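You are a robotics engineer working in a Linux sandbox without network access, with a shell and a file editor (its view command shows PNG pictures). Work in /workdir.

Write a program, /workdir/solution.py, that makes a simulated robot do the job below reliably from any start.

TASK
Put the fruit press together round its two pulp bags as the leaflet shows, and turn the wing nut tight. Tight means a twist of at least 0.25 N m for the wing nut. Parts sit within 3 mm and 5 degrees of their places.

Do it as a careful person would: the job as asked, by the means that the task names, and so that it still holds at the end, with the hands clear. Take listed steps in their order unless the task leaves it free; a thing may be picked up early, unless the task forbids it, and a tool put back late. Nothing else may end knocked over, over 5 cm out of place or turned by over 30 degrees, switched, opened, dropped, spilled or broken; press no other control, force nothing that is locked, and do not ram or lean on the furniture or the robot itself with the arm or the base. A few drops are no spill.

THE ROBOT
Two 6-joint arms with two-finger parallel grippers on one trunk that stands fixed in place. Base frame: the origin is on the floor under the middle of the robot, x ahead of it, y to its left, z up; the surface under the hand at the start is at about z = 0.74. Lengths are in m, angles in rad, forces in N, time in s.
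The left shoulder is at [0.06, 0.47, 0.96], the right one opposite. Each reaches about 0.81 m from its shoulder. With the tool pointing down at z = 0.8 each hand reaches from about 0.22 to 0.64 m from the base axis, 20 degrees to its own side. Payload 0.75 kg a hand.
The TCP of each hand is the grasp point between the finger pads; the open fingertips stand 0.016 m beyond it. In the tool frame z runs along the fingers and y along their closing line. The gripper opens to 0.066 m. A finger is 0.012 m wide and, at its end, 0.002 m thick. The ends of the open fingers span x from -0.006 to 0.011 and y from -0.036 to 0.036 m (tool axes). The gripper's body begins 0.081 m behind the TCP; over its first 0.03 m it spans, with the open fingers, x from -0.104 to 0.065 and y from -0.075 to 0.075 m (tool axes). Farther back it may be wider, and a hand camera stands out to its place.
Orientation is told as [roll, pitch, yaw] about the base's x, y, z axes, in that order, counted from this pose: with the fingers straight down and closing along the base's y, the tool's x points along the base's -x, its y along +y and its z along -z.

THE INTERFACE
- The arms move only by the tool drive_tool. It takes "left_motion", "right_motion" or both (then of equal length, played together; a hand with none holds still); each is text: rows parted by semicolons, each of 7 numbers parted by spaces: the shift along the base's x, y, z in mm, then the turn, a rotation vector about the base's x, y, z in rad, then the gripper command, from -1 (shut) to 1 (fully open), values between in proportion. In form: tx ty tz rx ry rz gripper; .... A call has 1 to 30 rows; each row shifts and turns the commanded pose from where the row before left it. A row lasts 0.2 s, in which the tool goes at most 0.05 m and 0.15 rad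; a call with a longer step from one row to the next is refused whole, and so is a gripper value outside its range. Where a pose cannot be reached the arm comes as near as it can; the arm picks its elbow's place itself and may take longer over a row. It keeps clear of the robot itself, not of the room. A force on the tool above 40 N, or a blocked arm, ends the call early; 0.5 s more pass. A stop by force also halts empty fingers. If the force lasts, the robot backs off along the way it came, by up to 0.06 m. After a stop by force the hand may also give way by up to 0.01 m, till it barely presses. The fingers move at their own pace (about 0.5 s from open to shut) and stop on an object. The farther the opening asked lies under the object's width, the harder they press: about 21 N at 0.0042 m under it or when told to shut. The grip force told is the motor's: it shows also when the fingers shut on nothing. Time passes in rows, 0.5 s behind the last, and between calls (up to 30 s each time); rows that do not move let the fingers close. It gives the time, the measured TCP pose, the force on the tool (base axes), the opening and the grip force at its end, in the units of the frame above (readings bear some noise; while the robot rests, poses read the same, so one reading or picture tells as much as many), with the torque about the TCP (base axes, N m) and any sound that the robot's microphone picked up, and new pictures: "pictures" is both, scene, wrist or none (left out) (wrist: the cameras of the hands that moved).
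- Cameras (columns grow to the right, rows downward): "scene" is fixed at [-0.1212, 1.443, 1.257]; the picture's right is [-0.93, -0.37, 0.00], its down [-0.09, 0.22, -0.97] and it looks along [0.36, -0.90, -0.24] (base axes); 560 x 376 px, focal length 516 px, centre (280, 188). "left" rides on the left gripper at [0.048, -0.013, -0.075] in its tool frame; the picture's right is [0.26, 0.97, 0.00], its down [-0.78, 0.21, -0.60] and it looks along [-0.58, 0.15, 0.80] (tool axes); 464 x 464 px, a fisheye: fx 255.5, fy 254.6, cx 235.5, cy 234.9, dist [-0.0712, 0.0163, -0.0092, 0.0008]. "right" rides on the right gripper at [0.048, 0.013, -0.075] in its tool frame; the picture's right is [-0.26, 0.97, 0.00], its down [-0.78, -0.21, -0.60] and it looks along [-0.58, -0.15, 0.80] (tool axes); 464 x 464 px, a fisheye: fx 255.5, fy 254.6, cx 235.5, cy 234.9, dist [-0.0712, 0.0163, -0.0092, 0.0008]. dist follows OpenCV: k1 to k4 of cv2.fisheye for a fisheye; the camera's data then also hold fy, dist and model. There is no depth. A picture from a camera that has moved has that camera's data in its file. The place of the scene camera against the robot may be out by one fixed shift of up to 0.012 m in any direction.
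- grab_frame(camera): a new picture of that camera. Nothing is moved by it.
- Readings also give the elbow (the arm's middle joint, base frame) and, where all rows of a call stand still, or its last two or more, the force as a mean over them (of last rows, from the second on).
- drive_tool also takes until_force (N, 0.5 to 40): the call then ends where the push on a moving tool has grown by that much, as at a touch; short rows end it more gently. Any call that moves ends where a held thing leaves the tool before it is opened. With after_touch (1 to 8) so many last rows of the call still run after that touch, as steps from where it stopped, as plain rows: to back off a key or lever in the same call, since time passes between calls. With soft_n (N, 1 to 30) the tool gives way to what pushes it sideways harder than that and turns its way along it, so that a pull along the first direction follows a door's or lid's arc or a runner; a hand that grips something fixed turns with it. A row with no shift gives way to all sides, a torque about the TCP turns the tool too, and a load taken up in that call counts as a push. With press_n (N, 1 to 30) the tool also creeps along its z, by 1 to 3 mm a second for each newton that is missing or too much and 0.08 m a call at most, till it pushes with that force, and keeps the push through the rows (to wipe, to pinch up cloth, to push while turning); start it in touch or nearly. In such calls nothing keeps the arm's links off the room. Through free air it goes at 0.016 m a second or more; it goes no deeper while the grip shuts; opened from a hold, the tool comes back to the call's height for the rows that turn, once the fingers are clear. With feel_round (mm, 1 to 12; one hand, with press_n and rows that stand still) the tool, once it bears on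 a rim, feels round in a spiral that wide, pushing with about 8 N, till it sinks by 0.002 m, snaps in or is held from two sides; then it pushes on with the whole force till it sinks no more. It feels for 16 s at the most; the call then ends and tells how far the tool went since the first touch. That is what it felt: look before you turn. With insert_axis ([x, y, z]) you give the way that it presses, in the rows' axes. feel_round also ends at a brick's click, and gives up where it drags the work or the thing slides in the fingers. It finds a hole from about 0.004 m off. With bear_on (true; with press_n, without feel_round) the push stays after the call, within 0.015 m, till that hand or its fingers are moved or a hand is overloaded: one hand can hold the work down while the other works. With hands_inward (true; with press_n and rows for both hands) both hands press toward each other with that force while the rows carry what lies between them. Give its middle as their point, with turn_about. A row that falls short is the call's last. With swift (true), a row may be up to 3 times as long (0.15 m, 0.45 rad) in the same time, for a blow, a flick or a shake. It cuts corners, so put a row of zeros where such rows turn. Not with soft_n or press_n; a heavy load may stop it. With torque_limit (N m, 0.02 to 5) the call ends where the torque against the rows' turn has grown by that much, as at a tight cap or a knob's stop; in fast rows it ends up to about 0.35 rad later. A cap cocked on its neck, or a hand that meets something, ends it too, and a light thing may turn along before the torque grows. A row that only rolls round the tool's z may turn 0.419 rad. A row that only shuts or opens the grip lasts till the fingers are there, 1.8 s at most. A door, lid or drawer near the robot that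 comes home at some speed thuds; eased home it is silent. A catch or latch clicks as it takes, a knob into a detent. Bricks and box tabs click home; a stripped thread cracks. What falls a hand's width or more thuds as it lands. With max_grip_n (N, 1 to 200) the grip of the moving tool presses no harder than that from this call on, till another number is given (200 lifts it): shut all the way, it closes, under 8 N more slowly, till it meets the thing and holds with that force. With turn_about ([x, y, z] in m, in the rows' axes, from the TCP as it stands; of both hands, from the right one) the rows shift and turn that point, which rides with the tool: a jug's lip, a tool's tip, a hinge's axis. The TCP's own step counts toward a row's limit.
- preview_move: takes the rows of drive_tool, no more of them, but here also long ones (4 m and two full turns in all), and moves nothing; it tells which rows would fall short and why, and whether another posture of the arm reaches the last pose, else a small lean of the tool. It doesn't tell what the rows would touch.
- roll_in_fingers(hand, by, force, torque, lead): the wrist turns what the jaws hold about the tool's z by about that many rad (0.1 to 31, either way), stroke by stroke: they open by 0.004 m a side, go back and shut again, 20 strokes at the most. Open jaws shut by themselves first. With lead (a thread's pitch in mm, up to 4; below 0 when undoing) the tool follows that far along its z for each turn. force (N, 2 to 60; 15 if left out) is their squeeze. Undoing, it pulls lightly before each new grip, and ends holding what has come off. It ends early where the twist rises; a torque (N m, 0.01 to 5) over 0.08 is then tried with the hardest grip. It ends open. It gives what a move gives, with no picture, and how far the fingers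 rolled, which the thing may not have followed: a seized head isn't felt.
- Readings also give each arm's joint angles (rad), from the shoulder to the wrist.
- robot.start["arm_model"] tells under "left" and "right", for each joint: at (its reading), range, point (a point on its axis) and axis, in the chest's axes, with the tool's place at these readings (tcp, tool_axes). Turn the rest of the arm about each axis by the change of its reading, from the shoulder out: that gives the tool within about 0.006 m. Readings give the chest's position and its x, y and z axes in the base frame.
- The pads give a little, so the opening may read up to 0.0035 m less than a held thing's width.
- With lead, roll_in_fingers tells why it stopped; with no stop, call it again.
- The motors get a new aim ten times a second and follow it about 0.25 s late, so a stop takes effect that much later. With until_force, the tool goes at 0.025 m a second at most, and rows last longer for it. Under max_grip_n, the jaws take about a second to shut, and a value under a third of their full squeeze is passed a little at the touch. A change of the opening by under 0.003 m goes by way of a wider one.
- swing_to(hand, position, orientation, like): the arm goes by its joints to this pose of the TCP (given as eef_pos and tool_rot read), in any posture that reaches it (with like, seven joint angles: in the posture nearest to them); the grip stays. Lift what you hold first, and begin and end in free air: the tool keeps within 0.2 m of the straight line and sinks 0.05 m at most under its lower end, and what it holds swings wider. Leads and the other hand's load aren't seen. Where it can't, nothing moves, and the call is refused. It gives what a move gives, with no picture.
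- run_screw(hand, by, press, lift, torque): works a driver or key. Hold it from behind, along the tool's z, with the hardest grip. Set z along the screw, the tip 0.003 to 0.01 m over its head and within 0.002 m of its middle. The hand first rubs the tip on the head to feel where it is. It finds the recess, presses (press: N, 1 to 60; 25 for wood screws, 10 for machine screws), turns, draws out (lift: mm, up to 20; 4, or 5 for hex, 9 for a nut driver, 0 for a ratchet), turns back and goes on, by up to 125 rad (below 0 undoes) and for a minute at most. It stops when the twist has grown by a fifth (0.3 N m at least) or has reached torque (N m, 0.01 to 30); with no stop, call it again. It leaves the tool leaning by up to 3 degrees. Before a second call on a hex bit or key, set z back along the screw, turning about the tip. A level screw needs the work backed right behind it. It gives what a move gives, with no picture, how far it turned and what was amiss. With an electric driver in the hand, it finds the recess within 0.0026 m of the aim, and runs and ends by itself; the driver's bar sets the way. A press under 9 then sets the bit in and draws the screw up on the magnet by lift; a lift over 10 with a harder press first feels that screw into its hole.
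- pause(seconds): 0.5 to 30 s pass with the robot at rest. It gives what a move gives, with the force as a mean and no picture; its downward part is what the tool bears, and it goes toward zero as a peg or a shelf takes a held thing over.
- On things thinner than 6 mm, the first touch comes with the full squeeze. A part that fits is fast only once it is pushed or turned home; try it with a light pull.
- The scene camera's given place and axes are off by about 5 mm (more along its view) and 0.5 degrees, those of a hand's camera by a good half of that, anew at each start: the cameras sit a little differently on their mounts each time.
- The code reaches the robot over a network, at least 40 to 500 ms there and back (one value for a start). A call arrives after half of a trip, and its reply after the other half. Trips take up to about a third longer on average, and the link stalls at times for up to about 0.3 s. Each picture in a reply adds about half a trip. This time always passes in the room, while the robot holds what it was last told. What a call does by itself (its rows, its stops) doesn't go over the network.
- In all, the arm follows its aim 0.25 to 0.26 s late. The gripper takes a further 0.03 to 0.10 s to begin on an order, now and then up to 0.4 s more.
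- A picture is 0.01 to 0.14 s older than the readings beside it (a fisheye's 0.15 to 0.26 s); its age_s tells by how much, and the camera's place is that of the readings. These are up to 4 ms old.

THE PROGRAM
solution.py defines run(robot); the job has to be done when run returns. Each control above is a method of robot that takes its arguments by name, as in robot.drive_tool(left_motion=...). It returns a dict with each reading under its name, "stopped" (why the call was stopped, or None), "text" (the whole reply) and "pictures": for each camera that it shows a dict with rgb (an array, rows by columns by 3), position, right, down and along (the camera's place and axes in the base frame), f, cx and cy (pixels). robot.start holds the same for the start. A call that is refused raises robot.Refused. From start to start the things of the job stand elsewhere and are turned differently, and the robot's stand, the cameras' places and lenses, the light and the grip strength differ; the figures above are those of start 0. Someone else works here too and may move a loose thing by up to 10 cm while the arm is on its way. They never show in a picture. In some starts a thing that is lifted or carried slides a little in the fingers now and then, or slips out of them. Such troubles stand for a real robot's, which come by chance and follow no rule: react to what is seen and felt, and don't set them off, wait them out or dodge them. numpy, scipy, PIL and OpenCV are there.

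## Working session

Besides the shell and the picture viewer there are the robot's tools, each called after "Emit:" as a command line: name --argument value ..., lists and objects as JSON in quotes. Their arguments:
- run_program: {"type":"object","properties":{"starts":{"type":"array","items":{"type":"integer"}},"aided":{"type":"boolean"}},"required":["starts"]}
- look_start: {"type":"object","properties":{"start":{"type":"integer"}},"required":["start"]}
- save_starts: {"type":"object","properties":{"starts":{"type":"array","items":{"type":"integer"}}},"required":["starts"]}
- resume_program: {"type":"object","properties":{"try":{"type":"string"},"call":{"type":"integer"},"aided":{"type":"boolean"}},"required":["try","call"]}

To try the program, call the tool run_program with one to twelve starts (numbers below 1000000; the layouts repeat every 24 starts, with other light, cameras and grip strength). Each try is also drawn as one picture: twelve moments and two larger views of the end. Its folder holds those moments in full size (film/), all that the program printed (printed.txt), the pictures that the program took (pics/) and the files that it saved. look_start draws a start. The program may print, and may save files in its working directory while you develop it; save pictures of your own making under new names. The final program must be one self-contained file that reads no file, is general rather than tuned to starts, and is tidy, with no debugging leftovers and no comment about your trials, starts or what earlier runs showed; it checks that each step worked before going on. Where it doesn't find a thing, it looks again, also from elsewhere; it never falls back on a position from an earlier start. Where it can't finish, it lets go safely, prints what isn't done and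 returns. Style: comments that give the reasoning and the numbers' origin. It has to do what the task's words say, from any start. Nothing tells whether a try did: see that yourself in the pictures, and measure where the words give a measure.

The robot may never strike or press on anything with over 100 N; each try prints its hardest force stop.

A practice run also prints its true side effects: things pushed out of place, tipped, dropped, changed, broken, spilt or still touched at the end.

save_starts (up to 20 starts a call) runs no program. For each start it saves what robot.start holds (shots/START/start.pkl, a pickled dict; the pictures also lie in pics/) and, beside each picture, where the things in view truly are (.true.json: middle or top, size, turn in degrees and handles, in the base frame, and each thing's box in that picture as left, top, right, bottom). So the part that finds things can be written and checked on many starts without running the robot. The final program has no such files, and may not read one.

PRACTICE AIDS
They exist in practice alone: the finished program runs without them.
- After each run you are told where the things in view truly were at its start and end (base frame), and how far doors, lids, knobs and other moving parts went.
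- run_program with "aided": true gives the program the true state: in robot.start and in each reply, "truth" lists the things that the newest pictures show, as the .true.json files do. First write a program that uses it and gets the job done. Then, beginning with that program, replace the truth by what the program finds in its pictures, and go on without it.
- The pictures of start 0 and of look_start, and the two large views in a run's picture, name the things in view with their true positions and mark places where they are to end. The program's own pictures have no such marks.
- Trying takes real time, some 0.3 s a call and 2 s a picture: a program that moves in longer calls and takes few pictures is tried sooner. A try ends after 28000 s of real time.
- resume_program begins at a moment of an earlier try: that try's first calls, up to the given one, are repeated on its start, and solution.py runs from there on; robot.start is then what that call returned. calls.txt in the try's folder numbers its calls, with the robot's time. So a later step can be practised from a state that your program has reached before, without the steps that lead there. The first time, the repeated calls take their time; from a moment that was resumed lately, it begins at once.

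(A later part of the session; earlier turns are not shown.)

```bash
cd /workdir && cat src/55_finding.py src/60_eyes.py
```

```text
# ---------------------------------------------------------------- finding things
WORK_AREA = np.array([[0.17, -0.72], [0.85, 0.72]])  # what the hands reach, in front of the robot's bench
ATTITUDES = np.array([np.eye(3)] * 5 + [rx(np.pi), rx(np.pi / 2), rx(-np.pi / 2), ry(np.pi / 2), ry(-np.pi / 2)])


def table_tint(views):
    """The commonest tint near that of pale wood, where the views show the table's plane."""
    points = np.c_[RANDOM.uniform(*WORK_AREA, (5000, 2)), np.full(5000, TABLE)]
    pixels = [view.project(points) for view in views]
    colours = np.vstack([view.sample(view.image, at[view.shows(at)]) for view, at in zip(views, pixels)])
    seen, tint = tints(colours[colours.max(1) < 248]), np.array([0.15, 0.25, 5.4])
    for width in (0.1, 0.06, 0.04, 0.03, 0.03):
        tint = np.average(seen, 0, np.exp(-0.5 * (((seen - tint) / [width, width, 0.12]) ** 2).sum(1)) + 1e-9)
    return np.float32(tint)


def agreement(material, points, views):
    """How well the views agree that the points, along the last axis but one, are of the material:
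    from 1 down to -1. Bare ground speaks against it; another part may merely stand in front."""
    worth, telling = np.full(WHITE + 1, -0.3), np.ones(WHITE + 1)
    worth[[UNSEEN, PINE, WALNUT, GLARE, material]], telling[UNSEEN] = (0, -1, -1, -0.5, 1), 0
    if material in (WHITE, BRASS):  # metal often glares
        worth[GLARE], telling[GLARE] = 0.1, 0.2
    votes = seen = 0
    for view in views:
        labels = view.labels_at(points)
        votes, seen = votes + worth[labels].mean(-1), seen + telling[labels].mean(-1)
    return votes / (seen + 0.03 * len(views) + 0.02)


def best_views(point, views, count=6):
    """The nearest views that show the point."""
    showing = [view for view in views if view.shows(view.project(point))]
    return sorted(showing, key=lambda view: norm(view.camera[:3, 3] - point))[:count]


def sights_of(room, point, views, without=()):
    """The views, each with the things that may stand between it and something at the point."""
    sights = []
    for view in views:
        camera, screens = view.camera, Solids()
        line = np.linspace(camera[:3, 3], point, 12)
        for thing in room.things:
            if thing not in without and norm(line - thing.middle, axis=1).min() < thing.shape.reach + 0.08:
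                screens += thing.shape.solids.at(thing.T)
        sights.append(Sight(view, camera, screens))
    return sights


def unexplained(room, views, without=()):
    """Copies of the views that are blind where known things show."""
    hulls = [(thing.shape.material, apply(thing.T, thing.shape.bulk.corners(0.003)))
             for thing in room.things if thing not in without]
    copies = [copy.copy(view) for view in views]
    for view in copies:
        covered, view.labels = np.zeros_like(view.labels), view.labels.copy()
        for material, corners in hulls:
            for hull in np.int32(view.project(corners)):
                cv2.fillConvexPoly(covered, cv2.convexHull(hull), 1)
            view.labels[(covered > 0) & (view.labels == material)] = UNSEEN
            covered[:] = 0
    return copies


def oddness(room, shape, T):
    """A price for poses that things seldom take: sunk in the ground, afloat, or not upright."""
    skin = apply(T, shape.skin)
    afloat = (skin[..., 2] - room.lookup(room.height, skin)).min(-1)
    sunk = (room.lookup(room.lowest, skin) - skin[..., 2]).max(-1)
    upright = (T[..., None, 2, :3] * shape.alike[:, :3, 2]).sum(-1).max(-1)
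    return 30 * np.maximum(0, sunk - 0.003) + np.clip(20 * (afloat - 0.002), 0, 0.2) + 0.1 * np.minimum(1, 1 - upright) ** 0.5


def evolve(T, worth, doubt, pivot):
    """Breeds poses from the guesses T, in ever smaller steps, toward the one of the greatest worth.
    doubt sets the first steps, which turn about the pivot."""
    for scale in (1, 0.75, 0.55, 0.4, 0.28, 0.2, 0.14, 0):
        T = T[np.argsort(-worth(T))[:25]]
        steps = (RANDOM.normal(0, scale, (300, 6)) * RANDOM.random((300, 6)) ** 2) @ np.linalg.cholesky(doubt).T
        T = np.vstack([T, nudged(T[np.arange(300) % len(T)] @ pose(pivot), steps) @ pose(-pivot)])
    return T[0]


def refined(room, shape, T, doubt, views, without=(), width=3, frame=None):
    """The fit near T to the nearest views. Its quality is high only if both edges and colour agree.
    The doubt is told about the frame, or else about the part's middle."""
    middle = apply(T, shape.middle)
    views = best_views(middle, views)
    fit = Fit(shape, T, carried(doubt, pose(middle) if frame is None else frame, T[:3, 3]),
              sights_of(room, middle, views, without), np.geomspace(width, 0.8, 6))
    fit.colour = agreement(shape.material, apply(fit.T, shape.core), views)
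    fit.quality = fit.score * fit.count / (fit.count + 30) * max(fit.colour, 0)
    return fit


def fitted(room, shape, T, views, without=()):
    """The same for a rough T. Most things stand level on the ground, so that is tried too, and
    preferred if it fits as well."""
    T = min(T @ shape.alike, key=tilt_of)
    fit = refined(room, shape, T, spread([0.004] * 3, [0.15] * 3), views, without)
    if tilt_of(T) < 0.5 and T[2, 3] < BOARD + 0.02:
        R, ground = rz(yaw_of(T)), np.median(room.lookup(room.height, apply(T, shape.skin)))
        T = pose(np.r_[(apply(T, shape.middle) - R @ shape.middle)[:2], min(ground, BOARD)], R)
        level = refined(room, shape, T, spread(0.004, 0.004, 0.002, 0.01, 0.01, 0.15), views, without)
        level.quality *= 1.08
        return max(fit, level, key=lambda fit: fit.quality)
    return fit


def guesses_in(room, shape, views, area, without):
    """Poses in which the part may rest on the ground in the area, the likeliest first."""
    cell = min(0.008, 0.25 * shape.reach)
    low, high = np.r_[area[0], TABLE], np.r_[area[1], BOARD + shape.body[:, 2].max() + 0.025]
    axes = [np.arange(a, b, cell) for a, b in zip(low, high)]
    spots = grid(*axes)
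    worth = np.full(len(spots), -0.3)
    free = room.lookup(room.table, spots) & (room.lookup(room.height, spots) <= BOARD)
    worth[free] = agreement(shape.material, spots[free, None], views)
    spots, volume = spots[worth > 0.1], worth.reshape([len(axis) for axis in axes])
    spots = spots[room.distance(spots, without, ground=False) > 0.008]
    if not len(spots):
        return np.zeros((0, 4, 4))
    count = min(100000, 300 * len(spots))
    R = rz(RANDOM.uniform(0, 2 * np.pi, count)) @ RANDOM.choice(ATTITUDES, count)
    at = RANDOM.choice(spots, count) - np.einsum("nij,nj->ni", R, RANDOM.choice(shape.body, count))
    at[:, 2] = room.lookup(room.height, at + R @ shape.middle) - (R[:, 2] @ shape.skin.T).min(1)
    T = pose(at, R)
    inside, outside = (ndimage.map_coordinates(volume, np.moveaxis((apply(T, points[:16]) - low) / cell, -1, 0),
                                               order=0, cval=-0.2) for points in (shape.body, shape.halo))
    merit = inside.mean(1) - 0.7 * np.maximum(outside, 0).mean(1) + 0.1 * (R[:, 2, 2] > 0.9)
    return T[np.argsort(-merit)[:max(3000, count // 5)]]


def search(room, shape, views, area, count=1, without=()):
    """Up to count parts of this shape in the area (two corners), apart from the known things."""
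    views = unexplained(room, views, without)
    guesses, fits = guesses_in(room, shape, views, area, without), []
    for _ in range(2 * count + 8):
        if not len(guesses) or sum(fit.quality > SURE for fit in fits) >= count:
            break
        middles = apply(guesses, shape.middle)
        away, seen = norm(middles - middles[0], axis=1), best_views(middles[0], views)
        T = evolve(guesses[away < 0.02][:200],
                   lambda T: agreement(shape.material, apply(T, shape.body), seen) - oddness(room, shape, T),
                   spread(0.015, 0.015, 0.01, 0.3, 0.3, 0.6), shape.middle)
        fit = max((fitted(room, shape, T @ turn, views, without) for turn in shape.nearly_alike),
                  key=lambda fit: fit.quality)
        fit.quality *= 1 - oddness(room, shape, fit.T)
        rivals = [other for other in fits if shape.bulk.distance(apply(inv(other.T) @ fit.T, shape.body)).min() < 0.003]
        if fit.quality > max([LIKELY] + [other.quality for other in rivals]):
            fits = [other for other in fits if other not in rivals] + [fit]
        guesses = guesses[away > max(0.02, 0.5 * shape.reach * (fit.quality < 0.7 * LIKELY))]
        if fit in fits:
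            depth = shape.bulk.distance(apply(inv(fit.T) @ guesses, shape.body[:6]).reshape(-1, 3))
            guesses = guesses[depth.reshape(-1, 6).min(1) > 0.005]
    return sorted(fits, key=lambda fit: -fit.quality)[:count]


LIKELY, SURE = 0.25, 0.5


def patches(mask, least):
    """The outlines of the mask's solid patches of more than least square metres."""
    solid = cv2.morphologyEx(mask.astype(np.uint8), cv2.MORPH_OPEN, np.ones((5, 5)))
    outlines = cv2.findContours(solid, cv2.RETR_EXTERNAL, cv2.CHAIN_APPROX_SIMPLE)[0]
    return [outline for outline in outlines if cv2.contourArea(outline) * CELL ** 2 > least]


def filled(outlines):
    """The mask of the outlines' convex hulls."""
    mask = np.zeros(MAP_SIZE, np.uint8)
    for outline in outlines:
        cv2.fillConvexPoly(mask, cv2.convexHull(np.int32(np.round(outline))), 1)
    return mask > 0


def inside_edge(cells, light, weight, outward):
    """The cells on the table's side of one of its edges. That is the straight line, about square
    to the bearing outward, across which the light falls off the most."""
    best, inside = 0.0, None
    for angle in outward + np.radians(np.arange(-6, 6.1, 0.5)):
        bins = np.int32(cells @ heading(angle)[:2] / CELL + 300)
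        total = np.bincount(bins, weight)
        profile = np.bincount(bins, weight * light) / (total + 1e-9)
        fall = (profile[:-3] - profile[3:]) * profile[:-3] * np.minimum(total[:-3], total[3:])
        if fall.max() > best:
            best, inside = fall.max(), bins <= fall.argmax() + 1
    return inside.reshape(MAP_SIZE)


def chart_ground(room, views):
    """Maps the table, the boards on it and the leaflet's stand. Near views count the most."""
    cells = room.cells()
    points = np.c_[cells, np.full(len(cells), TABLE + 0.003)]
    votes, light = np.zeros((WHITE + 1, len(cells))), 0
    for view in views:
        labels, weight = view.labels_at(points), norm(points - view.camera[:3, 3], axis=1) ** -4
        lit = (view.sample(view.image[..., 0], view.project(points)) + 6) / np.exp(view.arm.table_tint[2])
        labels[(lit < 0.5) & np.isin(labels, (PINE, WHITE))] = UNKNOWN  # the floor has much the same tint
        votes[labels, np.arange(len(cells))] += weight
        light = light + weight * np.minimum(lit, 1) * (labels != UNSEEN)
    seen = votes[UNKNOWN:].sum(0) + 1e-9
    share, (x, y) = (votes / seen).reshape(-1, *MAP_SIZE), cells.T
    room.table = (inside_edge(cells, light / seen, (seen > 1) & (x < 0.4) & (np.abs(y) < 0.55), np.pi)
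                  & inside_edge(cells, light / seen, (seen > 1) & (np.abs(x - 0.55) < 0.22) & (y > 0.45), np.pi / 2))
    dark = share[WALNUT] + share[OAK]
    boards = patches((dark > 0.7 * (dark + share[PINE])) & (dark > 0.3) & room.table, 0.02)
    room.board = filled([cv2.boxPoints(cv2.minAreaRect(outline)) for outline in boards])
    paper = filled(patches((share[WHITE] + share[GLARE] > 0.5) & (share[WHITE] > 0.2) & room.table, 0.03))
    room.height = np.where(ndimage.binary_dilation(room.board), BOARD, TABLE)
    room.lowest = np.where(ndimage.binary_erosion(room.board & (share[WALNUT] > 0.3), iterations=2), BOARD, TABLE)
    room.height[ndimage.binary_dilation(paper, iterations=4)] = LEAFLET_TOP


# ---------------------------------------------------------------- looking
PARTS = {STAVE: 8, BAG: 2, PLATE: 1, SCREEN: 1, HOOP: 1, NUT: 1, WASHER: 1}  # the tall ones hide the others
CLEAR_RAY = np.array([0, -math.sin(0.3), math.cos(0.3)])  # in the fisheye's axes, just past the fingertips


class Eyes:
    """Takes pictures from well chosen places, and keeps what is known of the room true to them."""

    def __init__(self, robot, room):
        self.robot, self.room = robot, room
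        self.calibration = self.pan = None

    def look(self, arm):
        if arm.load:
            thing, held = arm.load
            thing.T = arm.tool @ held
        return View(arm, self.robot.grab_frame(camera=arm.side)["pictures"][arm.side])

    def vantages(self, arm, point, distances):
        """Free postures in which the fisheye looks at the point, and the fisheye's places."""
        bearing = math.atan2(*(point - arm.shoulder)[1::-1])
        *angles, distance = grid(bearing + np.radians([-70, -35, 0, 35, 70]), np.radians([-15, 0, 15, 30, 45, 60]),
                                 np.radians([-90, -45, 0, 45, 90]), distances).T
        R = leaning(*angles) @ arm.mount[:3, :3]
        eyes = point - distance[:, None] * (R @ CLEAR_RAY)
        q = arm.ik(pose(eyes, R) @ inv(arm.mount))
        usable = arm.slack(q) > 0.12
        if usable.any():
            usable[usable] = self.room.clearance(arm, q[usable], FULL_OPENING, load=arm.load) > 0.025
        return q[usable], eyes[usable]

    def look_at(self, point, unlike=(), arms=None, nearest=0.2):
        """Looks at the point from near by and steeply, and from another side than the given views did."""
        choices = []
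        for arm in arms or self.room.arms:
            q, eyes = self.vantages(arm, point, nearest + np.array([0, 0.05, 0.1, 0.17, 0.25]))
            if not len(q):
                continue
            rays = unit(eyes - point)
            hidden = self.room.distance(point + rays[:, None] * np.linspace(0.06, 0.2, 15)[:, None], ground=False) < 0
            cost = (4 * norm(eyes - point, axis=1) - rays[:, 2] + 0.6 * hidden.any(1)
                    + 0.3 * norm((q - arm.q) * SWEEP, axis=1))
            for view in unlike:
                off = view.camera[:3, 3] - point
                if norm(off) < nearest + 0.2 and view.shows(view.project(point)):
                    cost += 0.8 * np.exp(-(norm(rays - unit(off), axis=1) / 0.35) ** 2)
            choices += [(cost[i], arm, q[i]) for i in np.argsort(cost)[:4]]
        for _, arm, q in sorted(choices, key=lambda choice: choice[0]):
            with contextlib.suppress(NoWay):
                self.room.go(arm, q)
                if not arm.load and arm.grip < FULL_OPENING:
                    arm.set_grip(FULL_OPENING)
                return [self.look(arm)]
        return []

    def survey(self, earlier=()):
        """Looks the table over, each hand its own half."""
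        views = []
        for arm in self.room.arms:
            for x, y in ((0.3, 0.52), (0.5, 0.5), (0.68, 0.45), (0.66, 0.27), (0.48, 0.29), (0.3, 0.3),
                         (0.3, 0.08), (0.46, 0.06), (0.62, 0.06)):
                views += self.look_at(np.array([x, arm.sign * y, BOARD]), earlier, [arm], nearest=0.3)
        return views

    def sight_pan(self, view):
        """Where the pan is as this view has it, which is what counts for the hand that took it."""
        expected, doubt = self.calibration.pan, self.calibration.expected_doubt(view)
        starts = [expected]
        if doubt[0, 0] + doubt[1, 1] > 0.004 ** 2:
            ring, prior = heading(np.arange(24) * np.pi / 12), np.linalg.inv(doubt)

            def worth(T):
                inside, outside = (agreement(RED, apply(T, radius * ring + 0.055 * UP), [view])
                                   for radius in (0.097, 0.12))
                off = gap(T, expected)
                return inside - outside - 0.01 * ((off @ prior) * off).sum(1)

            guesses = nudged(expected, RANDOM.multivariate_normal(np.zeros(6), doubt, 2000))
            T = evolve(guesses, worth, doubt / 4, np.zeros(3))
            turns = np.radians([-18, -9, 0, 9, 18]) if doubt[5, 5] > 0.15 ** 2 else np.radians([-4, 0, 4])
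            starts = T @ pose(R=rz(turns + wrap(yaw_of(expected) - yaw_of(T))))
        sights = sights_of(self.room, self.pan.middle, [view], [self.pan])
        fit = max((Fit(PAN, expected, doubt, sights, start=start) for start in starts), key=lambda fit: fit.score)
        note("pan", fit.score, fit.count, gap(fit.T, expected) * 1e3)  #dev
        if fit.score < 0.55 or fit.count < 120:
            return None
        seen = inv(view.camera) @ fit.T
        self.calibration.add(view, fit)
        self.follow_pan()
        return view.camera @ seen

    def follow_pan(self):
        self.pan.T = self.calibration.pan
        for thing in self.room.things:
            if thing.seat:
                thing.T = self.pan.T @ thing.in_pan

    def pan_roughly(self, views):
        """The middle of the largest patch of red."""
        points = np.c_[self.room.cells(), np.full(np.prod(MAP_SIZE), TABLE + 0.05)]
        red = np.maximum(agreement(RED, points[:, None], views), 0).reshape(MAP_SIZE)
        red = ndimage.gaussian_filter(red, 0.05 / CELL)
        return points[red.argmax()] - 0.05 * UP if red.max() > 0.2 else None

    def find_spout(self, views):
        """The sockets repeat every eighth of a turn; only the spout tells which way the pan faces."""
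        turned = self.calibration.pan @ pose(R=rz(np.arange(8) * np.pi / 4))
        self.calibration.pan = turned[agreement(RED, apply(turned, SPOUT), views).argmax()]
        self.calibration.pan_may_have_moved(0, 0)
        self.follow_pan()

    def calibrate(self, views):
        """Each hand looks at the pan from those postures that tell the most about its errors."""
        point = self.pan_roughly(views)
        if point is None:
            raise Trouble("the pan is not to be seen")
        self.calibration = calibration = Calibration(self.room.arms, pose(point))
        self.pan = Thing(PAN, calibration.pan)
        self.room.things = [self.pan]
        for arm in self.room.arms[::-1]:
            q, eyes = self.vantages(arm, point + 0.05 * UP, (0.27, 0.32, 0.37, 0.42))
            slopes = np.array([calibration.slopes(arm, posture - arm.offset, point) for posture in q])
            noise = calibration.NOISE * (norm(eyes - point, axis=1)[:, None, None] / 0.28) ** 3
            tried, good = np.zeros(len(q)), 0
            for _ in range(10):
                gain = (np.linalg.slogdet(slopes @ calibration.doubt @ slopes.swapaxes(1, 2) + noise)[1]
                        - np.linalg.slogdet(noise)[1])
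                best = np.argmax(gain - 3 * tried)
                tried += np.exp(-(norm(q - q[best], axis=1) / 0.5) ** 2)
                self.room.go(arm, q[best])
                views.append(self.look(arm))
                good += self.sight_pan(views[-1]) is not None
                if good == 6:
                    break
            else:
                raise Trouble("the %s hand's camera could not make out the pan" % arm.side)
        self.find_spout(views[-12:])

    def refind_pan(self, arms=None):
        """After the pan has been moved."""
        views = []
        for _ in range(3):
            point = self.pan.T[:3, 3] + 0.05 * UP
            for _ in range(2):
                views += self.look_at(point, views, arms, nearest=0.28)
            point = self.pan_roughly(views)
            if point is not None:
                self.calibration.pan = pose(np.r_[point[:2], self.pan.T[2, 3]], self.pan.T[:3, :3])
                self.calibration.pan_may_have_moved(0.03, 0.3)
                if sum(self.sight_pan(view) is not None for view in views) >= 2:
                    self.pan.lost = False
                    return self.find_spout(views)
        raise Trouble("the pan is not to be seen")

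    def take_stock(self, views):
        """Finds the loose parts, and looks again from elsewhere at what is doubtful or missing."""
        room = self.room
        for attempt in range(5):
            room.things = [thing for thing in room.things if thing.quality > SURE or thing.seat or thing is self.pan]
            missing = []
            for shape, count in PARTS.items():
                count -= sum(thing.shape is shape for thing in room.things)
                fits = search(room, shape, views, WORK_AREA, count) if count else []
                room.things += [Thing(shape, fit.T, fit.quality) for fit in fits]
                missing += [shape] * (count - len(fits))
            loose = [thing for thing in room.things if not thing.seat and thing is not self.pan]
            for thing in loose:  # now that it is known what hides what
                fit = fitted(room, thing.shape, thing.T, unexplained(room, views, [thing]), [thing])
                thing.T, thing.quality = fit.T, fit.quality
            note("stock", [(t.shape.name[-5:], t.quality) for t in loose if t.quality < 0.6], [s.name for s in missing])  #dev
            spots = [thing.middle for thing in sorted(loose, key=lambda thing: thing.quality)
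                     if thing.quality < (0.45 if attempt == 0 else 0.35)][:4]
            if not missing and (not spots or attempt > 1):
                room.unknown_top = 0
                return
            room.unknown_top = BOARD + 0.11  # a stave in the rack
            staves = [thing.middle for thing in loose if thing.shape is STAVE]
            if STAVE in missing and staves:
                spots += [np.mean(staves, 0) + (0.03, y, 0) for y in (-0.1, 0, 0.1)]
            if missing and (attempt > 0 or not spots):
                views += self.survey(views)
            for spot in spots:
                views += self.look_at(spot, views)
        raise Trouble("not to be found: " + ", ".join(shape.name for shape in missing))

    def start_over(self):
        """Looks the whole table over afresh."""
        views = self.survey()
        if self.calibration is None:
            for arm in self.room.arms:
                arm.table_tint = table_tint([view for view in views if view.arm is arm])
            self.calibrate(views)
            chart_ground(self.room, views)
        for thing in self.room.things:
            thing.quality = 0.0
        self.take_stock(views)

    def refind(self, thing):
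        """Looks for a loose thing round where it was last, and then everywhere."""
        views, middle = [], thing.middle * [1, 1, 0] + BOARD * UP
        top, self.room.unknown_top = self.room.unknown_top, BOARD + 2 * thing.shape.middle[2]
        try:
            for reach in (0.16, 0.3):
                for _ in range(3):
                    views += self.look_at(middle, views, nearest=reach + 0.1)
                area = np.clip([middle[:2] - reach, middle[:2] + reach], *WORK_AREA)
                fits = search(self.room, thing.shape, views, area, without=[thing])
                if fits and fits[0].quality > 0.35:
                    thing.T, thing.quality, thing.lost = fits[0].T, fits[0].quality, False
                    note("refound", thing.shape.name, thing.quality, thing.middle - middle, tilt_of(thing.T))  #dev
                    return
        finally:
            self.room.unknown_top = top
        self.start_over()

    def in_hand(self, view, play=1.0):
        """Measures how the load lies in the fingers. They leave it free along their faces, where it
        may have slid; a part that is held far from its middle also prises them apart a little."""
        thing, held = view.arm.load
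        tool, shape = view.arm.tool, thing.shape
        pad, sag = tool @ pose(PAD), 0.006 + 1.5 * abs(apply(held, shape.middle)[1])

        def fit_from(T, shift, turn):
            return refined(self.room, shape, T, spread(shift, 0.0003, shift, sag, turn, 0.006), [view], [thing], 6, pad)

        fits = [fit_from(tool @ held, 0.0007 * play, 0.015 * play)]
        for sink, turn in grid((0, 0.005, 0.01), np.linspace(-0.45, 0.45, 7)):
            fits.append(fit_from(shifted(pad @ pose(R=ry(turn)) @ inv(pad) @ fits[0].T, -sink * UP), 0.002, 0.06))
        cover = np.array([max(view.cover(shape, fit.T), 1) for fit in fits])
        merit = np.array([fit.score for fit in fits]) + cover / cover.max()
        merit[0] += 0.12  # it has mostly not slid at all
        best = fits[merit.argmax()]
        note("held", merit.argmax(), merit[0] - 0.12, merit[1:].max(), best.quality, best.score, best.count, gap(inv(tool) @ best.T, held) * 1e3)  #dev
        shot("held", view, [(shape, best.T)])  #dev
        if best.quality > 0.2:
            view.arm.load, thing.T = (thing, inv(tool) @ best.T), best.T

    def check_seat(self, arm, thing):
        view = self.look(arm)
        pan = self.sight_pan(view)
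        fit = refined(self.room, thing.shape, thing.T, spread([0.002] * 3, [0.03] * 3), [view], [thing], 5)
        note("check", fit.quality, fit.score, fit.count, gap(fit.T, (self.pan.T if pan is None else pan) @ thing.in_pan) * 1e3)  #dev
        shot("check", view, [(thing.shape, fit.T)])  #dev
```

```bash
cd /workdir && cat src/70_hands.py src/80_job.py; cat dev/rec.py dev/x3.py dev/build.py
```

```text
# ---------------------------------------------------------------- picking and placing
LIFT = 0.045  # takes the fingers clear of a part, or a part out of the rack


class Place(NamedTuple):
    """Where a part is to go."""
    T: np.ndarray  # in the pan's axes if it is in the press, else in the room's
    in_press: bool = False
    catches: tuple = ()  # the heights over the place at which the part may catch on a rim
    drop: float = 0.0  # from how high it may be let slide home where the fingers have no room
    feel: bool = False  # whether the hand may feel for the way in; a tall part would tip in the fingers

    @property
    def lift(self):
        """How far above the place the part, or the fingers that have let it go, are free."""
        return max((LIFT, *(catch + 0.015 for catch in self.catches)))


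class Hands:
    def __init__(self, room, eyes):
        self.room, self.eyes = room, eyes

    def pose_of(self, place):
        return self.eyes.pan.T @ place.T if place.in_press else place.T

    def place_costs(self, arm, thing, place):
        """As Room.holds, for each height of letting go; and these heights. If the thing is in the hand,
        the only grip is the one that it has."""
        drops, held = np.linspace(0, place.drop, 1 + math.ceil(place.drop / 0.004)), bool(arm.load)
        grips = [Grip(inv(arm.load[1]), arm.opening + 0.002, 0, 0)] if held else None
        return np.array([self.room.holds(arm, thing, shifted(self.pose_of(place), drop * UP), place.lift - drop,
                                         grips, True, held) + 50 * drop for drop in drops]), drops

    def place_table(self, thing, place):
        """The cost of putting the thing there, for each arm (rows) and grip (columns)."""
        return np.array([self.place_costs(arm, thing, place)[0].min((0, 1)) for arm in self.room.arms])

    def pick_table(self, thing, place=None):
        """The same for taking it from where it is, or from the place."""
        T, lift = (self.pose_of(place), place.lift) if place else (thing.T, LIFT)
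        return np.array([self.room.holds(arm, thing, T, lift).min(0) for arm in self.room.arms]) + 0.3 * thing.mishaps

    def pick(self, arm, thing, index):
        """Takes the thing with its grip of that index."""
        shape, room = thing.shape, self.room
        grip, lift = shape.grips[index], thing.seat.lift if thing.seat else LIFT
        costs = room.holds(arm, thing, thing.T, lift, [grip])[:, 0]
        q = arm.ik(thing.T @ shape.alike @ grip.T)
        attitude = shape.alike[np.argmin(costs + 0.1 * np.nan_to_num(norm(q[:, 3:] - [0, 1.3, 0], axis=1)))]
        thing.T = thing.T @ attitude
        room.go(arm, arm.ik(shifted(thing.T @ grip.T, lift * UP)))
        if arm.grip < FULL_OPENING:
            arm.set_grip(FULL_OPENING)
        # One view cannot tell the distance well, so the part's height is taken as known.
        views, doubt = unexplained(room, [self.eyes.look(arm)], [thing]), spread(0.003, 0.003, 0.0004, 0.01, 0.01, 0.05)
        fit = refined(room, shape, thing.T, doubt, views, [thing], 7)
        note("pick", shape.name, arm.side, index, fit.quality, fit.score, fit.count, gap(fit.T, thing.T) * 1e3)  #dev
        shot("pick", views[0], [(shape, fit.T)])  #dev
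        if fit.score < 0.5 or fit.quality < 0.1:
            raise Lost(thing)
        thing.T, tool = fit.T, fit.T @ grip.T
        arm.set_grip(grip.opening)
        arm.approach(shifted(tool, 0.024 * UP), PAD)
        for stop in (0.008, 0):
            if not arm.sink(lambda: -arm.miss(tool, PAD)[2], stop):
                raise Lost(thing, "was in the way of the fingers")
            note("down", arm.miss(shifted(tool, stop * UP), PAD) * 1e3)  #dev
        arm.set_grip(0)
        note("shut", arm.opening, grip.width, arm.miss(tool, PAD) * 1e3)  #dev
        if not -0.006 < arm.opening - grip.width < 0.004:
            raise Lost(thing, "was missed by the fingers")
        held = inv(arm.tool) @ thing.T
        held[1, 3] = inv(grip.T)[1, 3]  # the fingers have centred it
        arm.load, arm.load_width, thing.seat = (thing, held), arm.opening, None
        arm.slide(lift * UP, rest=2)
        self.eyes.in_hand(self.eyes.look(arm), play=2)

    def hover(self, arm, place):
        """Holds the load just above its place, as the hand's camera sees both. Returns the load's
        goal, its attitude there, and from how high it has to be let go."""
        thing, shape, eyes = arm.load[0], arm.load[0].shape, self.eyes
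        top = max((*place.catches, 0.004))
        for _ in range(3):
            held = arm.load[1]
            costs, drops = self.place_costs(arm, thing, place)
            if not np.isfinite(costs.min()):
                raise NoWay("no room to put the %s down" % shape.name)
            costs += 0.02 * np.nan_to_num(norm(arm.ik(self.pose_of(place) @ shape.alike @ inv(held)) - arm.q, axis=1))[:, None]
            drop, attitude, _ = np.unravel_index(costs.argmin(), costs.shape)
            goal = self.pose_of(place) @ shape.alike[attitude]
            note("put", shape.name, arm.side, place.in_press, costs.min(), drops[drop])  #dev
            self.room.go(arm, arm.ik(shifted(goal, (top + 0.016) * UP) @ inv(held)))
            view = eyes.look(arm)
            eyes.in_hand(view)
            if place.in_press:
                pan = eyes.sight_pan(view)
                if pan is None:
                    raise Lost(eyes.pan)
                goal = pan @ place.T @ shape.alike[attitude]
            if norm(gap(arm.load[1], held)[3:]) < 0.06:
                break
        return goal, shape.alike[attitude], drops[drop]

    def lower(self, arm, place, goal, drop):
        """Lowers the load in short steps, so that it is not forced if it catches on a rim; then the
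        hand feels for the way in. Tells whether the load came down to the drop."""
        tool = goal @ inv(arm.load[1])
        point = apply(inv(tool), self.pose_of(place)[:3, 3])
        top, bottom = max((*place.catches, 0.004)), drop or -0.0015
        stops = [catch - depth for catch in place.catches for depth in (0.006, 0.013)]
        stops = sorted([bottom] + [stop for stop in (*stops, *np.arange(bottom + 0.008, top - 0.02, 0.025))
                                   if stop > bottom + 0.003], reverse=True)

        def height():
            return -arm.miss(tool, point)[2]

        arm.approach(shifted(tool, (top + 0.005) * UP), point, 0.001)
        for stop in stops:
            if height() > stop + 0.003 and not arm.sink(height, stop):
                caught = height()
                note("caught", stop, arm.miss(tool, point) * 1e3)  #dev
                if not place.catches or caught < drop + 0.004:
                    return caught < 0.012 + drop  # home, or on the edge of a board
                if not place.feel:
                    return False
                arm.relax()
                arm.slide(0.003 * UP)
                arm.feel()
                note("felt", arm.miss(tool, point) * 1e3)  #dev
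                if height() > max(caught - 0.003, drop + 0.004):
                    return False
            note("down", stop, arm.miss(shifted(tool, stop * UP), point) * 1e3, arm.reply[arm.side + "_force"])  #dev
        return height() < drop + 0.004

    def let_go(self, arm, lift):
        """Opens as far as there is room, and draws the fingers off upward."""
        thing, _ = arm.load
        arm.relax()
        openings = np.minimum(arm.opening + 0.002 + np.array([LET_GO, 0.008, 0.012]), FULL_OPENING)
        room = self.room.clearance(arm, np.array([arm.q] * 3), openings, [thing])
        arm.load = None
        arm.set_grip(openings[np.argmax(np.minimum(room, 0.002) + 0.1 * openings)])
        arm.slide(lift * UP)

    def put(self, arm, place):
        """Lowers the load onto its place and lets go."""
        thing, _ = arm.load
        for _ in range(6):
            goal, attitude, drop = self.hover(arm, place)
            if self.lower(arm, place, goal, drop):
                break
            arm.relax()
            arm.slide((goal[2, 3] + place.lift - (arm.tool @ arm.load[1])[2, 3]) * UP)
        else:
            raise Trouble("the %s does not go into its place" % thing.shape.name)
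        thing.T = goal
        self.let_go(arm, max(LIFT, place.lift - drop))
        if place.in_press:
            thing.seat, thing.in_pan = place, place.T @ attitude
            self.eyes.calibration.pan_may_have_moved(0.001, 0.005)
            self.eyes.check_seat(arm, thing)

    def back_off(self, arm):
        """After a setback: eases the hand, and takes it up out of whatever it was doing."""
        if arm.parked or arm.tool[2, 3] > TABLE + SPINDLE_TOP + 0.06 and not arm.aim_is_guess:
            return
        arm.relax()
        if not arm.load:
            arm.set_grip(max(arm.grip, arm.opening + 0.012))
        arm.slide(LIFT * UP)

    def carry(self, thing, place):
        costs = self.pick_table(thing) + self.place_table(thing, place)
        if not np.isfinite(costs.min()):
            raise NoWay("no hand can take the %s there" % thing.shape.name)
        arm, index = np.unravel_index(costs.argmin(), costs.shape)
        thing.mishaps[arm, index] += 1  # unless all goes well
        self.pick(self.room.arms[arm], thing, index)
        self.put(self.room.arms[arm], place)
        thing.mishaps[arm, index] -= 1

    def free_spots(self, thing, count):
        """Random places on level ground where the thing stands well clear of the others."""
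        room, shape = self.room, thing.shape
        points = np.c_[RANDOM.uniform((0.2, -0.55), (0.6, 0.55), (4000, 2)), np.zeros(4000)]
        points[:, 2] = room.lookup(room.height, points)
        radius = norm((shape.skin - shape.middle)[:, :2], axis=1).max()
        rim = points[:, None] + (radius + 0.015) * heading(np.arange(12) * np.pi / 6)
        level = (room.lookup(room.table, rim) & (room.lookup(room.height, rim) == points[:, 2:])
                 & (room.lookup(room.lowest, rim) == points[:, 2:])).all(1)
        points = points[level & (room.distance(points + 0.01 * UP, [thing], ground=False) > radius + 0.025)][:count]
        R = rz(RANDOM.uniform(0, 2 * np.pi, len(points)))
        return [Place(T, drop=0.004) for T in pose(points - R @ (shape.middle * [1, 1, 0]), R)]

    def best_stop(self, thing, stops, onward):
        """The best of the stops on the thing's way to a place whose costs are onward, and its cost."""
        first, best = self.pick_table(thing), (None, np.inf)
        for stop in stops:
            there = self.pick_table(thing, stop)
            cost = (first + there).min() + (there + onward).min()
            if cost < best[1]:
                best = stop, cost
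        return best

    def bring(self, thing, place, stops=None, onward=None):
        """Takes the thing to the place, by way of a stop where it changes hands or grips if need be."""
        onward = self.place_table(thing, place)
        direct = (self.pick_table(thing) + onward).min()
        if direct > 1.5:
            stop, cost = self.best_stop(thing, self.free_spots(thing, 120) if stops is None else stops, onward)
            note("relay", thing.shape.name, direct, cost)  #dev
            if cost + 1 < direct:
                self.carry(thing, stop)
        self.carry(thing, place)
# ---------------------------------------------------------------- the job
def seat(height, catches, drop=0.0, turn=0.0, radius=0.0):
    """A place in the press; all heights are over the table."""
    return Place(pose(radius * heading(turn) + height * UP, rz(turn)), True, tuple(c - height for c in catches), drop,
                 SPINDLE_TOP in catches)


SCREEN_TOP = 0.048
BAG_TOP, STAVE_TOP = SCREEN_TOP + 0.08, FLOOR + 0.11
HUB_TOP = BAG_TOP + 0.05
SEATS = {SCREEN: [seat(SCREEN_TOP - 0.003, [SPINDLE_TOP, SOCKET_TOP], 0.032)],
         BAG: [seat(SCREEN_TOP, [SCREEN_TOP + 0.019], 0.012, turn) for turn in (0, np.pi)],
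         STAVE: [seat(FLOOR, [SOCKET_TOP], 0, k * np.pi / 4, SOCKET_RADIUS) for k in range(8)],
         HOOP: [seat(STAVE_TOP - 0.018, [STAVE_TOP])],
         PLATE: [seat(BAG_TOP, [SPINDLE_TOP, STAVE_TOP + 0.003])],
         WASHER: [seat(HUB_TOP, [SPINDLE_TOP], 0.004)],
         NUT: [seat(SPINDLE_TOP, [SPINDLE_TOP])]}


# The robot refuses to aim a low hand nearer to its bench than this, and in pulling the pan the hand
# trails its aim by the stretch (20 N at 0.5 N a mm).
NEAREST_PULL, STRETCH = 0.204, 0.04


class Job:
    def __init__(self, robot):
        self.room = Room([Arm(robot, "left"), Arm(robot, "right")])
        self.eyes = Eyes(robot, self.room)
        self.hands = Hands(self.room, self.eyes)
        self.pan_is_near, self.pulls, self.setbacks_in_a_row = False, 0, 0
        for arm in self.room.arms:
            find_mount(arm, robot.start["pictures"][arm.side])

    def loose(self, shape):
        return [thing for thing in self.room.things if thing.shape is shape and not thing.seat]

    def free_seats(self, shape):
        return [seat for seat in SEATS[shape] if all(thing.seat is not seat for thing in self.room.things)]

    def pan_target(self):
        """Where the pan had best stand, and the things in its way there. For the nut one hand must
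        reach it straight from above; the nearer it is to the staves' hand, the fewer change hands."""
        room, pan = self.room, self.eyes.pan
        shifts = np.c_[grid(np.arange(-0.26, 0.011, 0.005), np.arange(-0.1, 0.101, 0.005)), np.zeros(55 * 41)]
        way = pan.T[:3, 3] + shifts[:, None] * np.linspace(0.25, 1, 7)[:, None]
        # The pan swings round by some degrees as it is pulled, so its feet need room.
        margin = CELL * ndimage.distance_transform_edt(room.table & (room.height == TABLE))
        feet = room.lookup(margin, way[:, :, None] + FEET @ pan.T[:3, :3].T).min(2)
        left, right = (norm((way[:, -1] - arm.shoulder)[:, :2], axis=1) for arm in room.arms)
        cost = (20 * np.maximum(0, np.minimum(left, right) - 0.51) + 2 * np.maximum(0, left - 0.5)
                + 100 * np.maximum(0, NEAREST_PULL + STRETCH + PAN_RADIUS - way[:, -1, 0])
                + 0.5 * np.maximum(0, right - 0.55) + 0.3 * norm(shifts, axis=1)
                + 40 * np.maximum(0, 0.035 - feet[:, -1]) + 40 * np.maximum(0, 0.025 - feet.min(1)))
        spout = way + 0.12 * pan.T[:3, 0]
        blocked = {}
        for thing in room.things:
            if thing is not pan and not thing.seat:
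                skin = apply(thing.T, thing.shape.skin)[::3, :2]
                body, tip = (norm(at[..., None, :2] - skin, axis=-1).min((1, 2)) for at in (way, spout))
                blocked[thing] = (body < PAN_RADIUS + 0.025) | (tip < 0.04)
                cost = cost + blocked[thing] * (1.0 if thing.shape is STAVE else 0.06)
        cost[norm(shifts, axis=1).argmin()] -= 0.1 + 0.3 * self.pulls  # a small gain is not worth another pull
        best = cost.argmin()
        note("target", shifts[best], cost[best], left[best], right[best], feet[best].min())  #dev
        return shifts[best], [thing for thing in blocked if blocked[thing][best]]

    def clear_away(self, thing, shift):
        """Sets a thing down out of the pan's way, where it can be taken on to its seat."""
        room, hands, pan = self.room, self.hands, self.eyes.pan
        ghosts = [Thing(PAN, shifted(pan.T, share * shift)) for share in (0.5, 1)]
        room.things += ghosts
        stops = hands.free_spots(thing, 120)
        room.things = room.things[:-2]
        place = SEATS[thing.shape][0]
        pan.T, T = ghosts[1].T, pan.T
        onward = np.minimum(hands.place_table(thing, place), 3)
        pan.T = T
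        stop, _ = hands.best_stop(thing, stops, onward)
        if stop is None:
            raise NoWay("no place to put the %s aside" % thing.shape.name)
        hands.carry(thing, stop)

    def drag_pan(self, shift):
        """Pulls the pan by its rim, which is gripped as nearly ahead of its middle as can be,
        with the fingertips just above the spout."""
        room, pan = self.room, self.eyes.pan
        ahead, choices = math.atan2(shift[1], shift[0]), []
        aside, lean, flip = grid(np.radians(np.arange(-60, 61, 5)), np.radians([-15, 0, 10, 20]), [-1, 1]).T
        R = leaning(ahead + aside + np.pi, lean, flip * np.pi / 2)
        tools = pose(pan.T[:3, 3] + 0.103 * heading(ahead + aside) + 0.0575 * UP - R @ PAD, R)
        for arm in room.arms:
            q = arm.ik(np.stack([shifted(tools, step) for step in (0 * UP, LIFT * UP, shift + 0.04 * unit(shift),
                                                                   shift + LIFT * UP)]))
            slack = arm.slack(q).min(0)
            for i in np.flatnonzero(slack > 0.05):
                if room.clearance(arm, q[[0, 1, 3], i], 0.024, [pan]).min() > 0.005:
                    choices.append((2 * abs(aside[i]) + abs(lean[i]) + 3 * max(0, 0.25 - slack[i]), arm, tools[i]))
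        if not choices:
            raise NoWay("no hand can reach the pan's rim")
        cost, arm, tool = min(choices, key=lambda choice: choice[0])
        note("drag", arm.side, cost)  #dev
        room.go(arm, arm.ik(shifted(tool, LIFT * UP)))
        held, seen = inv(pan.T) @ tool, self.eyes.sight_pan(self.eyes.look(arm))
        if seen is None:
            raise Lost(pan)
        tool = seen @ held
        arm.set_grip(0.024)
        arm.approach(shifted(tool, 0.02 * UP), PAD, 0.002)
        arm.slide(arm.miss(tool, PAD)[2] * UP, 0.3)
        arm.set_grip(0)
        note("rim", arm.opening, arm.miss(tool, PAD) * 1e3)  #dev
        for pull in range(3):  # further pulls make up for the stretch
            short = arm.miss(shifted(tool, shift), PAD)[:3] * [1, 1, 0]
            note("pull", arm.opening, arm.miss(shifted(tool, shift), PAD) * 1e3, arm.reply[arm.side + "_force"])  #dev
            if short @ unit(shift) < 0.005 or arm.miss(arm.fk(arm.plan), PAD)[:3] @ unit(shift) > 1.4 * STRETCH:
                break
            share = (arm.fk(arm.aim)[0, 3] - NEAREST_PULL) / max(-short[0], 0.001)
            arm.slide(short * np.clip(share, 0, min(1, STRETCH / norm(short)) if pull else 1), 0.2)
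        note("pulled", arm.opening, arm.miss(shifted(tool, shift), PAD) * 1e3, arm.reply[arm.side + "_force"])  #dev
        arm.relax()
        pan.T = shifted(pan.T, (arm.tool - tool)[:3, 3] * [1, 1, 0])
        self.pulls += 1
        arm.set_grip(0.024)
        arm.slide(0.05 * UP)
        self.eyes.refind_pan()

    def pull_pan_near(self):
        shift, things = self.pan_target()
        if norm(shift) < 0.012:
            self.pan_is_near = True
        elif things:
            self.clear_away(things[0], shift)
        else:
            self.drag_pan(shift)

    def fit_next(self, shape):
        """Puts in one part of this kind. Parts are matched with seats so that the grips suit both,
        and the seat that would be hardest to fill last comes first."""
        room, hands = self.room, self.hands
        things, seats = self.loose(shape), self.free_seats(shape)
        picks = np.array([hands.pick_table(thing) for thing in things])
        costs = np.array([(picks + hands.place_table(things[0], seat)).min((1, 2)) for seat in seats])
        costs = np.minimum(costs, 5 + np.minimum(picks.min((1, 2)), 5))
        partners = linear_sum_assignment(costs)[1]
        late = []
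        for seat, partner in zip(seats, partners):
            others = [Thing(shape, hands.pose_of(other)) for other in seats if other is not seat]
            room.things += others
            late.append((picks[partner] + hands.place_table(things[0], seat)).min())
            room.things = room.things[:len(room.things) - len(others)]
        first = np.lexsort((costs[np.arange(len(seats)), partners], np.minimum(late, 9)))[-1]
        note("next", shape.name, costs[np.arange(len(seats)), partners], np.array(late), first)  #dev
        stops = [seat for seat in seats if seat is not seats[first]] if shape is STAVE else None
        hands.bring(things[partners[first]], seats[first], stops)

    def deliver(self, arm):
        """Gets rid of a load that a setback has left in the hand: to its seat, or else to the table."""
        hands, thing = self.hands, arm.load[0]
        seats = self.free_seats(thing.shape) if self.pan_is_near and thing.shape is self.next_shape() else []
        for places in (seats if self.setbacks_in_a_row < 2 else [], hands.free_spots(thing, 120)):
            costs = [hands.place_costs(arm, thing, place)[0].min() for place in places]
            if np.isfinite(costs).any():
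                return hands.put(arm, places[np.argmin(costs)])
        raise NoWay("no room to put the %s down" % thing.shape.name)

    def next_shape(self):
        return next((shape for shape in SEATS if self.free_seats(shape)), None)

    def step(self):
        """Does the next thing that is due, by what is known now."""
        room, eyes = self.room, self.eyes
        loaded, lost = [arm for arm in room.arms if arm.load], [thing for thing in room.things if thing.lost]
        if eyes.pan is None or room.unknown_top:
            for arm in room.arms:
                room.park(arm)
            eyes.start_over()
        elif eyes.pan.lost:
            eyes.refind_pan()
        elif loaded:
            self.deliver(loaded[0])
        elif lost:
            eyes.refind(lost[0])
        elif not self.pan_is_near:
            self.pull_pan_near()
        else:
            self.fit_next(self.next_shape())

    def run(self):
        setbacks = 0
        while self.next_shape() is not NUT and setbacks < 8:
            try:
                checkpoint(self, self.next_shape().name)  #dev
                self.step()
                self.setbacks_in_a_row = 0
            except Trouble as trouble:
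                note("TROUBLE", trouble)  #dev
                setbacks += 1
                self.setbacks_in_a_row += 1
                for arm in self.room.arms:
                    with contextlib.suppress(Trouble):
                        self.hands.back_off(arm)
        checkpoint(self, "end")  #dev
        print(self.next_shape().name, setbacks)  #dev
import pickle, time, traceback, os, sys, glob
class Rec:
    me=None; truth=None
    def __init__(s,robot):
        s.r=robot; s.start=robot.start; s.Refused=robot.Refused; s.f=open('log.pkl','wb'); s.n=0; s.t=0; pickle.dump(('start',{},robot.start),s.f); Rec.me=s; s.o=open('notes.txt','w')
    def __getattr__(s,name):
        def call(**kw):
            r=getattr(s.r,name)(**kw); s.n+=1; s.t=r.get('t',s.t); s.truth=r.get('truth') or s.truth; pickle.dump((name,kw,r),s.f); s.f.flush(); return r
        return call
def fmt(x):
    if isinstance(x,(float,np.floating)): return '%.3g'%x if abs(x)<1 else '%.1f'%x
    if isinstance(x,np.ndarray): return '['+' '.join('%.1f'%v if np.abs(x).max()>1 else '%.3f'%v for v in x.ravel())+']'
    if isinstance(x,(list,tuple)): return '('+' '.join(map(fmt,x))+')'
    return str(x)
def note(*a):
    s=Rec.me
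    if s: print(s.n,' '.join(map(fmt,a)),file=s.o,flush=True)
    else: print(*map(fmt,a))
CENTRES={PAN:(.0155,0,.1),BAG:(.0275,0,.04),STAVE:(0,0,.055),HOOP:(0,0,.0205),SCREEN:(0,0,.011),PLATE:(0,0,.025),WASHER:(0,0,.003),NUT:(0,0,.018)}
def shot(tag,view,items):
    s=Rec.me
    for sh,T in items:
        c=apply(T,CENTRES[sh]); tt=[t for t in getattr(s,'truth',None) or [] if t['name'] in(sh.name,'press '+sh.name)] if isinstance(s,Rec) else []
        if tt:
            t=min(tt,key=lambda t:norm(t['centre']-c)); period=2*np.pi/len([a for a in sh.alike if a[2,2]>0])
            note('   true',tag,(t['centre']-c)*1e3,'yaw',round(wrap((t['yaw']+{PAN:-90,BAG:90,STAVE:90,HOOP:-90}.get(sh,0))*DEG-yaw_of(T),period)/DEG),'tilt',t['tilt'],round(tilt_of(T)/DEG,1))
    if isinstance(s,Rec):
        with open('shots.pkl','ab') as f: pickle.dump((s.n,tag,view.arm.side,view.camera,view.arm.mount,view.opening,[(sh.name,T) for sh,T in items]),f)
def named():
    N={k:v for k,v in globals().items() if isinstance(v,Shape)}
    for sh,L in SEATS.items():
        for i,p in enumerate(L): N['seat %s %d'%(sh.name,i)]=p
    for c in(Arm,Room,Thing,Eyes,Hands,Job,Calibration,Solids,Place,View): N[c.__name__]=c
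    N['robot']=Rec.me; return N
def checkpoint(job,what=''):
    ids={id(v):k for k,v in named().items() if v is not None}
    def flat(o):
        if id(o) in ids: return ('@',ids[id(o)])
        if type(o).__name__ in('Arm','Room','Thing','Eyes','Hands','Job','Calibration','Solids'):
            if id(o) not in seen: seen[id(o)]=None; seen[id(o)]=(type(o).__name__,{k:flat(v) for k,v in o.__dict__.items() if k not in('views',)})
            return ('#',id(o))
        if type(o) in(list,tuple): return (type(o).__name__,[flat(v) for v in o])
        if type(o) is dict: return ('dict',[(flat(k),flat(v)) for k,v in o.items() if k!='pictures'])
        return ('=',o)
    seen={}; top=flat(job); pickle.dump((top,seen),open('state_%d.pkl'%Rec.me.n,'wb')); note('checkpoint',what,'t',Rec.me.t)
DEFAULTS=dict(Thing=dict(lost=False),Arm=dict(load_width=0),Job=dict(pulls=0,pan_is_near=False,setbacks_in_a_row=0))
def restore(path):
    top,seen=pickle.load(open(path,'rb')); N=named(); objs={i:object.__new__(N[c]) for i,(c,d) in seen.items()}
    def un(x):
        k,v=x
        return N[v] if k=='@' else objs[v] if k=='#' else v if k=='=' else {un(a):un(b) for a,b in v} if k=='dict' else {'list':list,'tuple':tuple}[k](map(un,v))
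    for i,(c,d) in seen.items(): objs[i].__dict__.update(DEFAULTS.get(c,{}),**{k:un(v) for k,v in d.items()})
    for o in objs.values():
        if type(o) is Thing and getattr(o,'mishaps',np.zeros((0,0))).shape[1]!=len(o.shape.grips): o.mishaps=np.zeros((2,len(o.shape.grips)))
    return un(top)
def dev_job(robot):
    """a fresh job, or the saved one whose readings match a resumed start"""
    robot=Rec(robot)
    if robot.start.get('t',0)<1: return Job(robot)
    for f in sorted(glob.glob('/workdir/runs/*_%s/state_*.pkl'%os.getcwd().split('_')[-1]),key=os.path.getmtime)[::-1]:
        seen=pickle.load(open(f,'rb'))[1]
        rs=[dict((k[1],v[1]) for k,v in d['reply'][1]) for c,d in seen.values() if c=='Arm']; r=max(rs,key=lambda r:r['t'])
        same=all(np.abs(np.array([v[1] for v in r[k]])-robot.start[k]).max()<.002 for k in('left_eef_pos','right_eef_pos'))
        if -1<robot.start['t']-r['t']<40 and same:
            robot.n=int(f.split('_')[-1][:-4]); note('resumed',f); job=restore(f); return job
    raise RuntimeError('no state for t=%s in %s'%(robot.start['t'],os.getcwd()))
def run(robot):
    job=dev_job(robot)
    try: job.run()
    except Exception as e:
        note(traceback.format_exc()); print('FAILED',Rec.me.n,repr(e))
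"""build.py [extra.py ...]: concatenates src/*.py (and dev extras) into solution.py"""
import sys,glob
s=''.join(open(f).read() for f in sorted(glob.glob('/workdir/src/*.py')))
for f in sys.argv[1:]: s+='\n'+open(f).read()
open('/workdir/solution.py','w').write(s.rstrip()+'\n'); compile(s,'solution.py','exec'); print(s.count('\n'),'lines')
```

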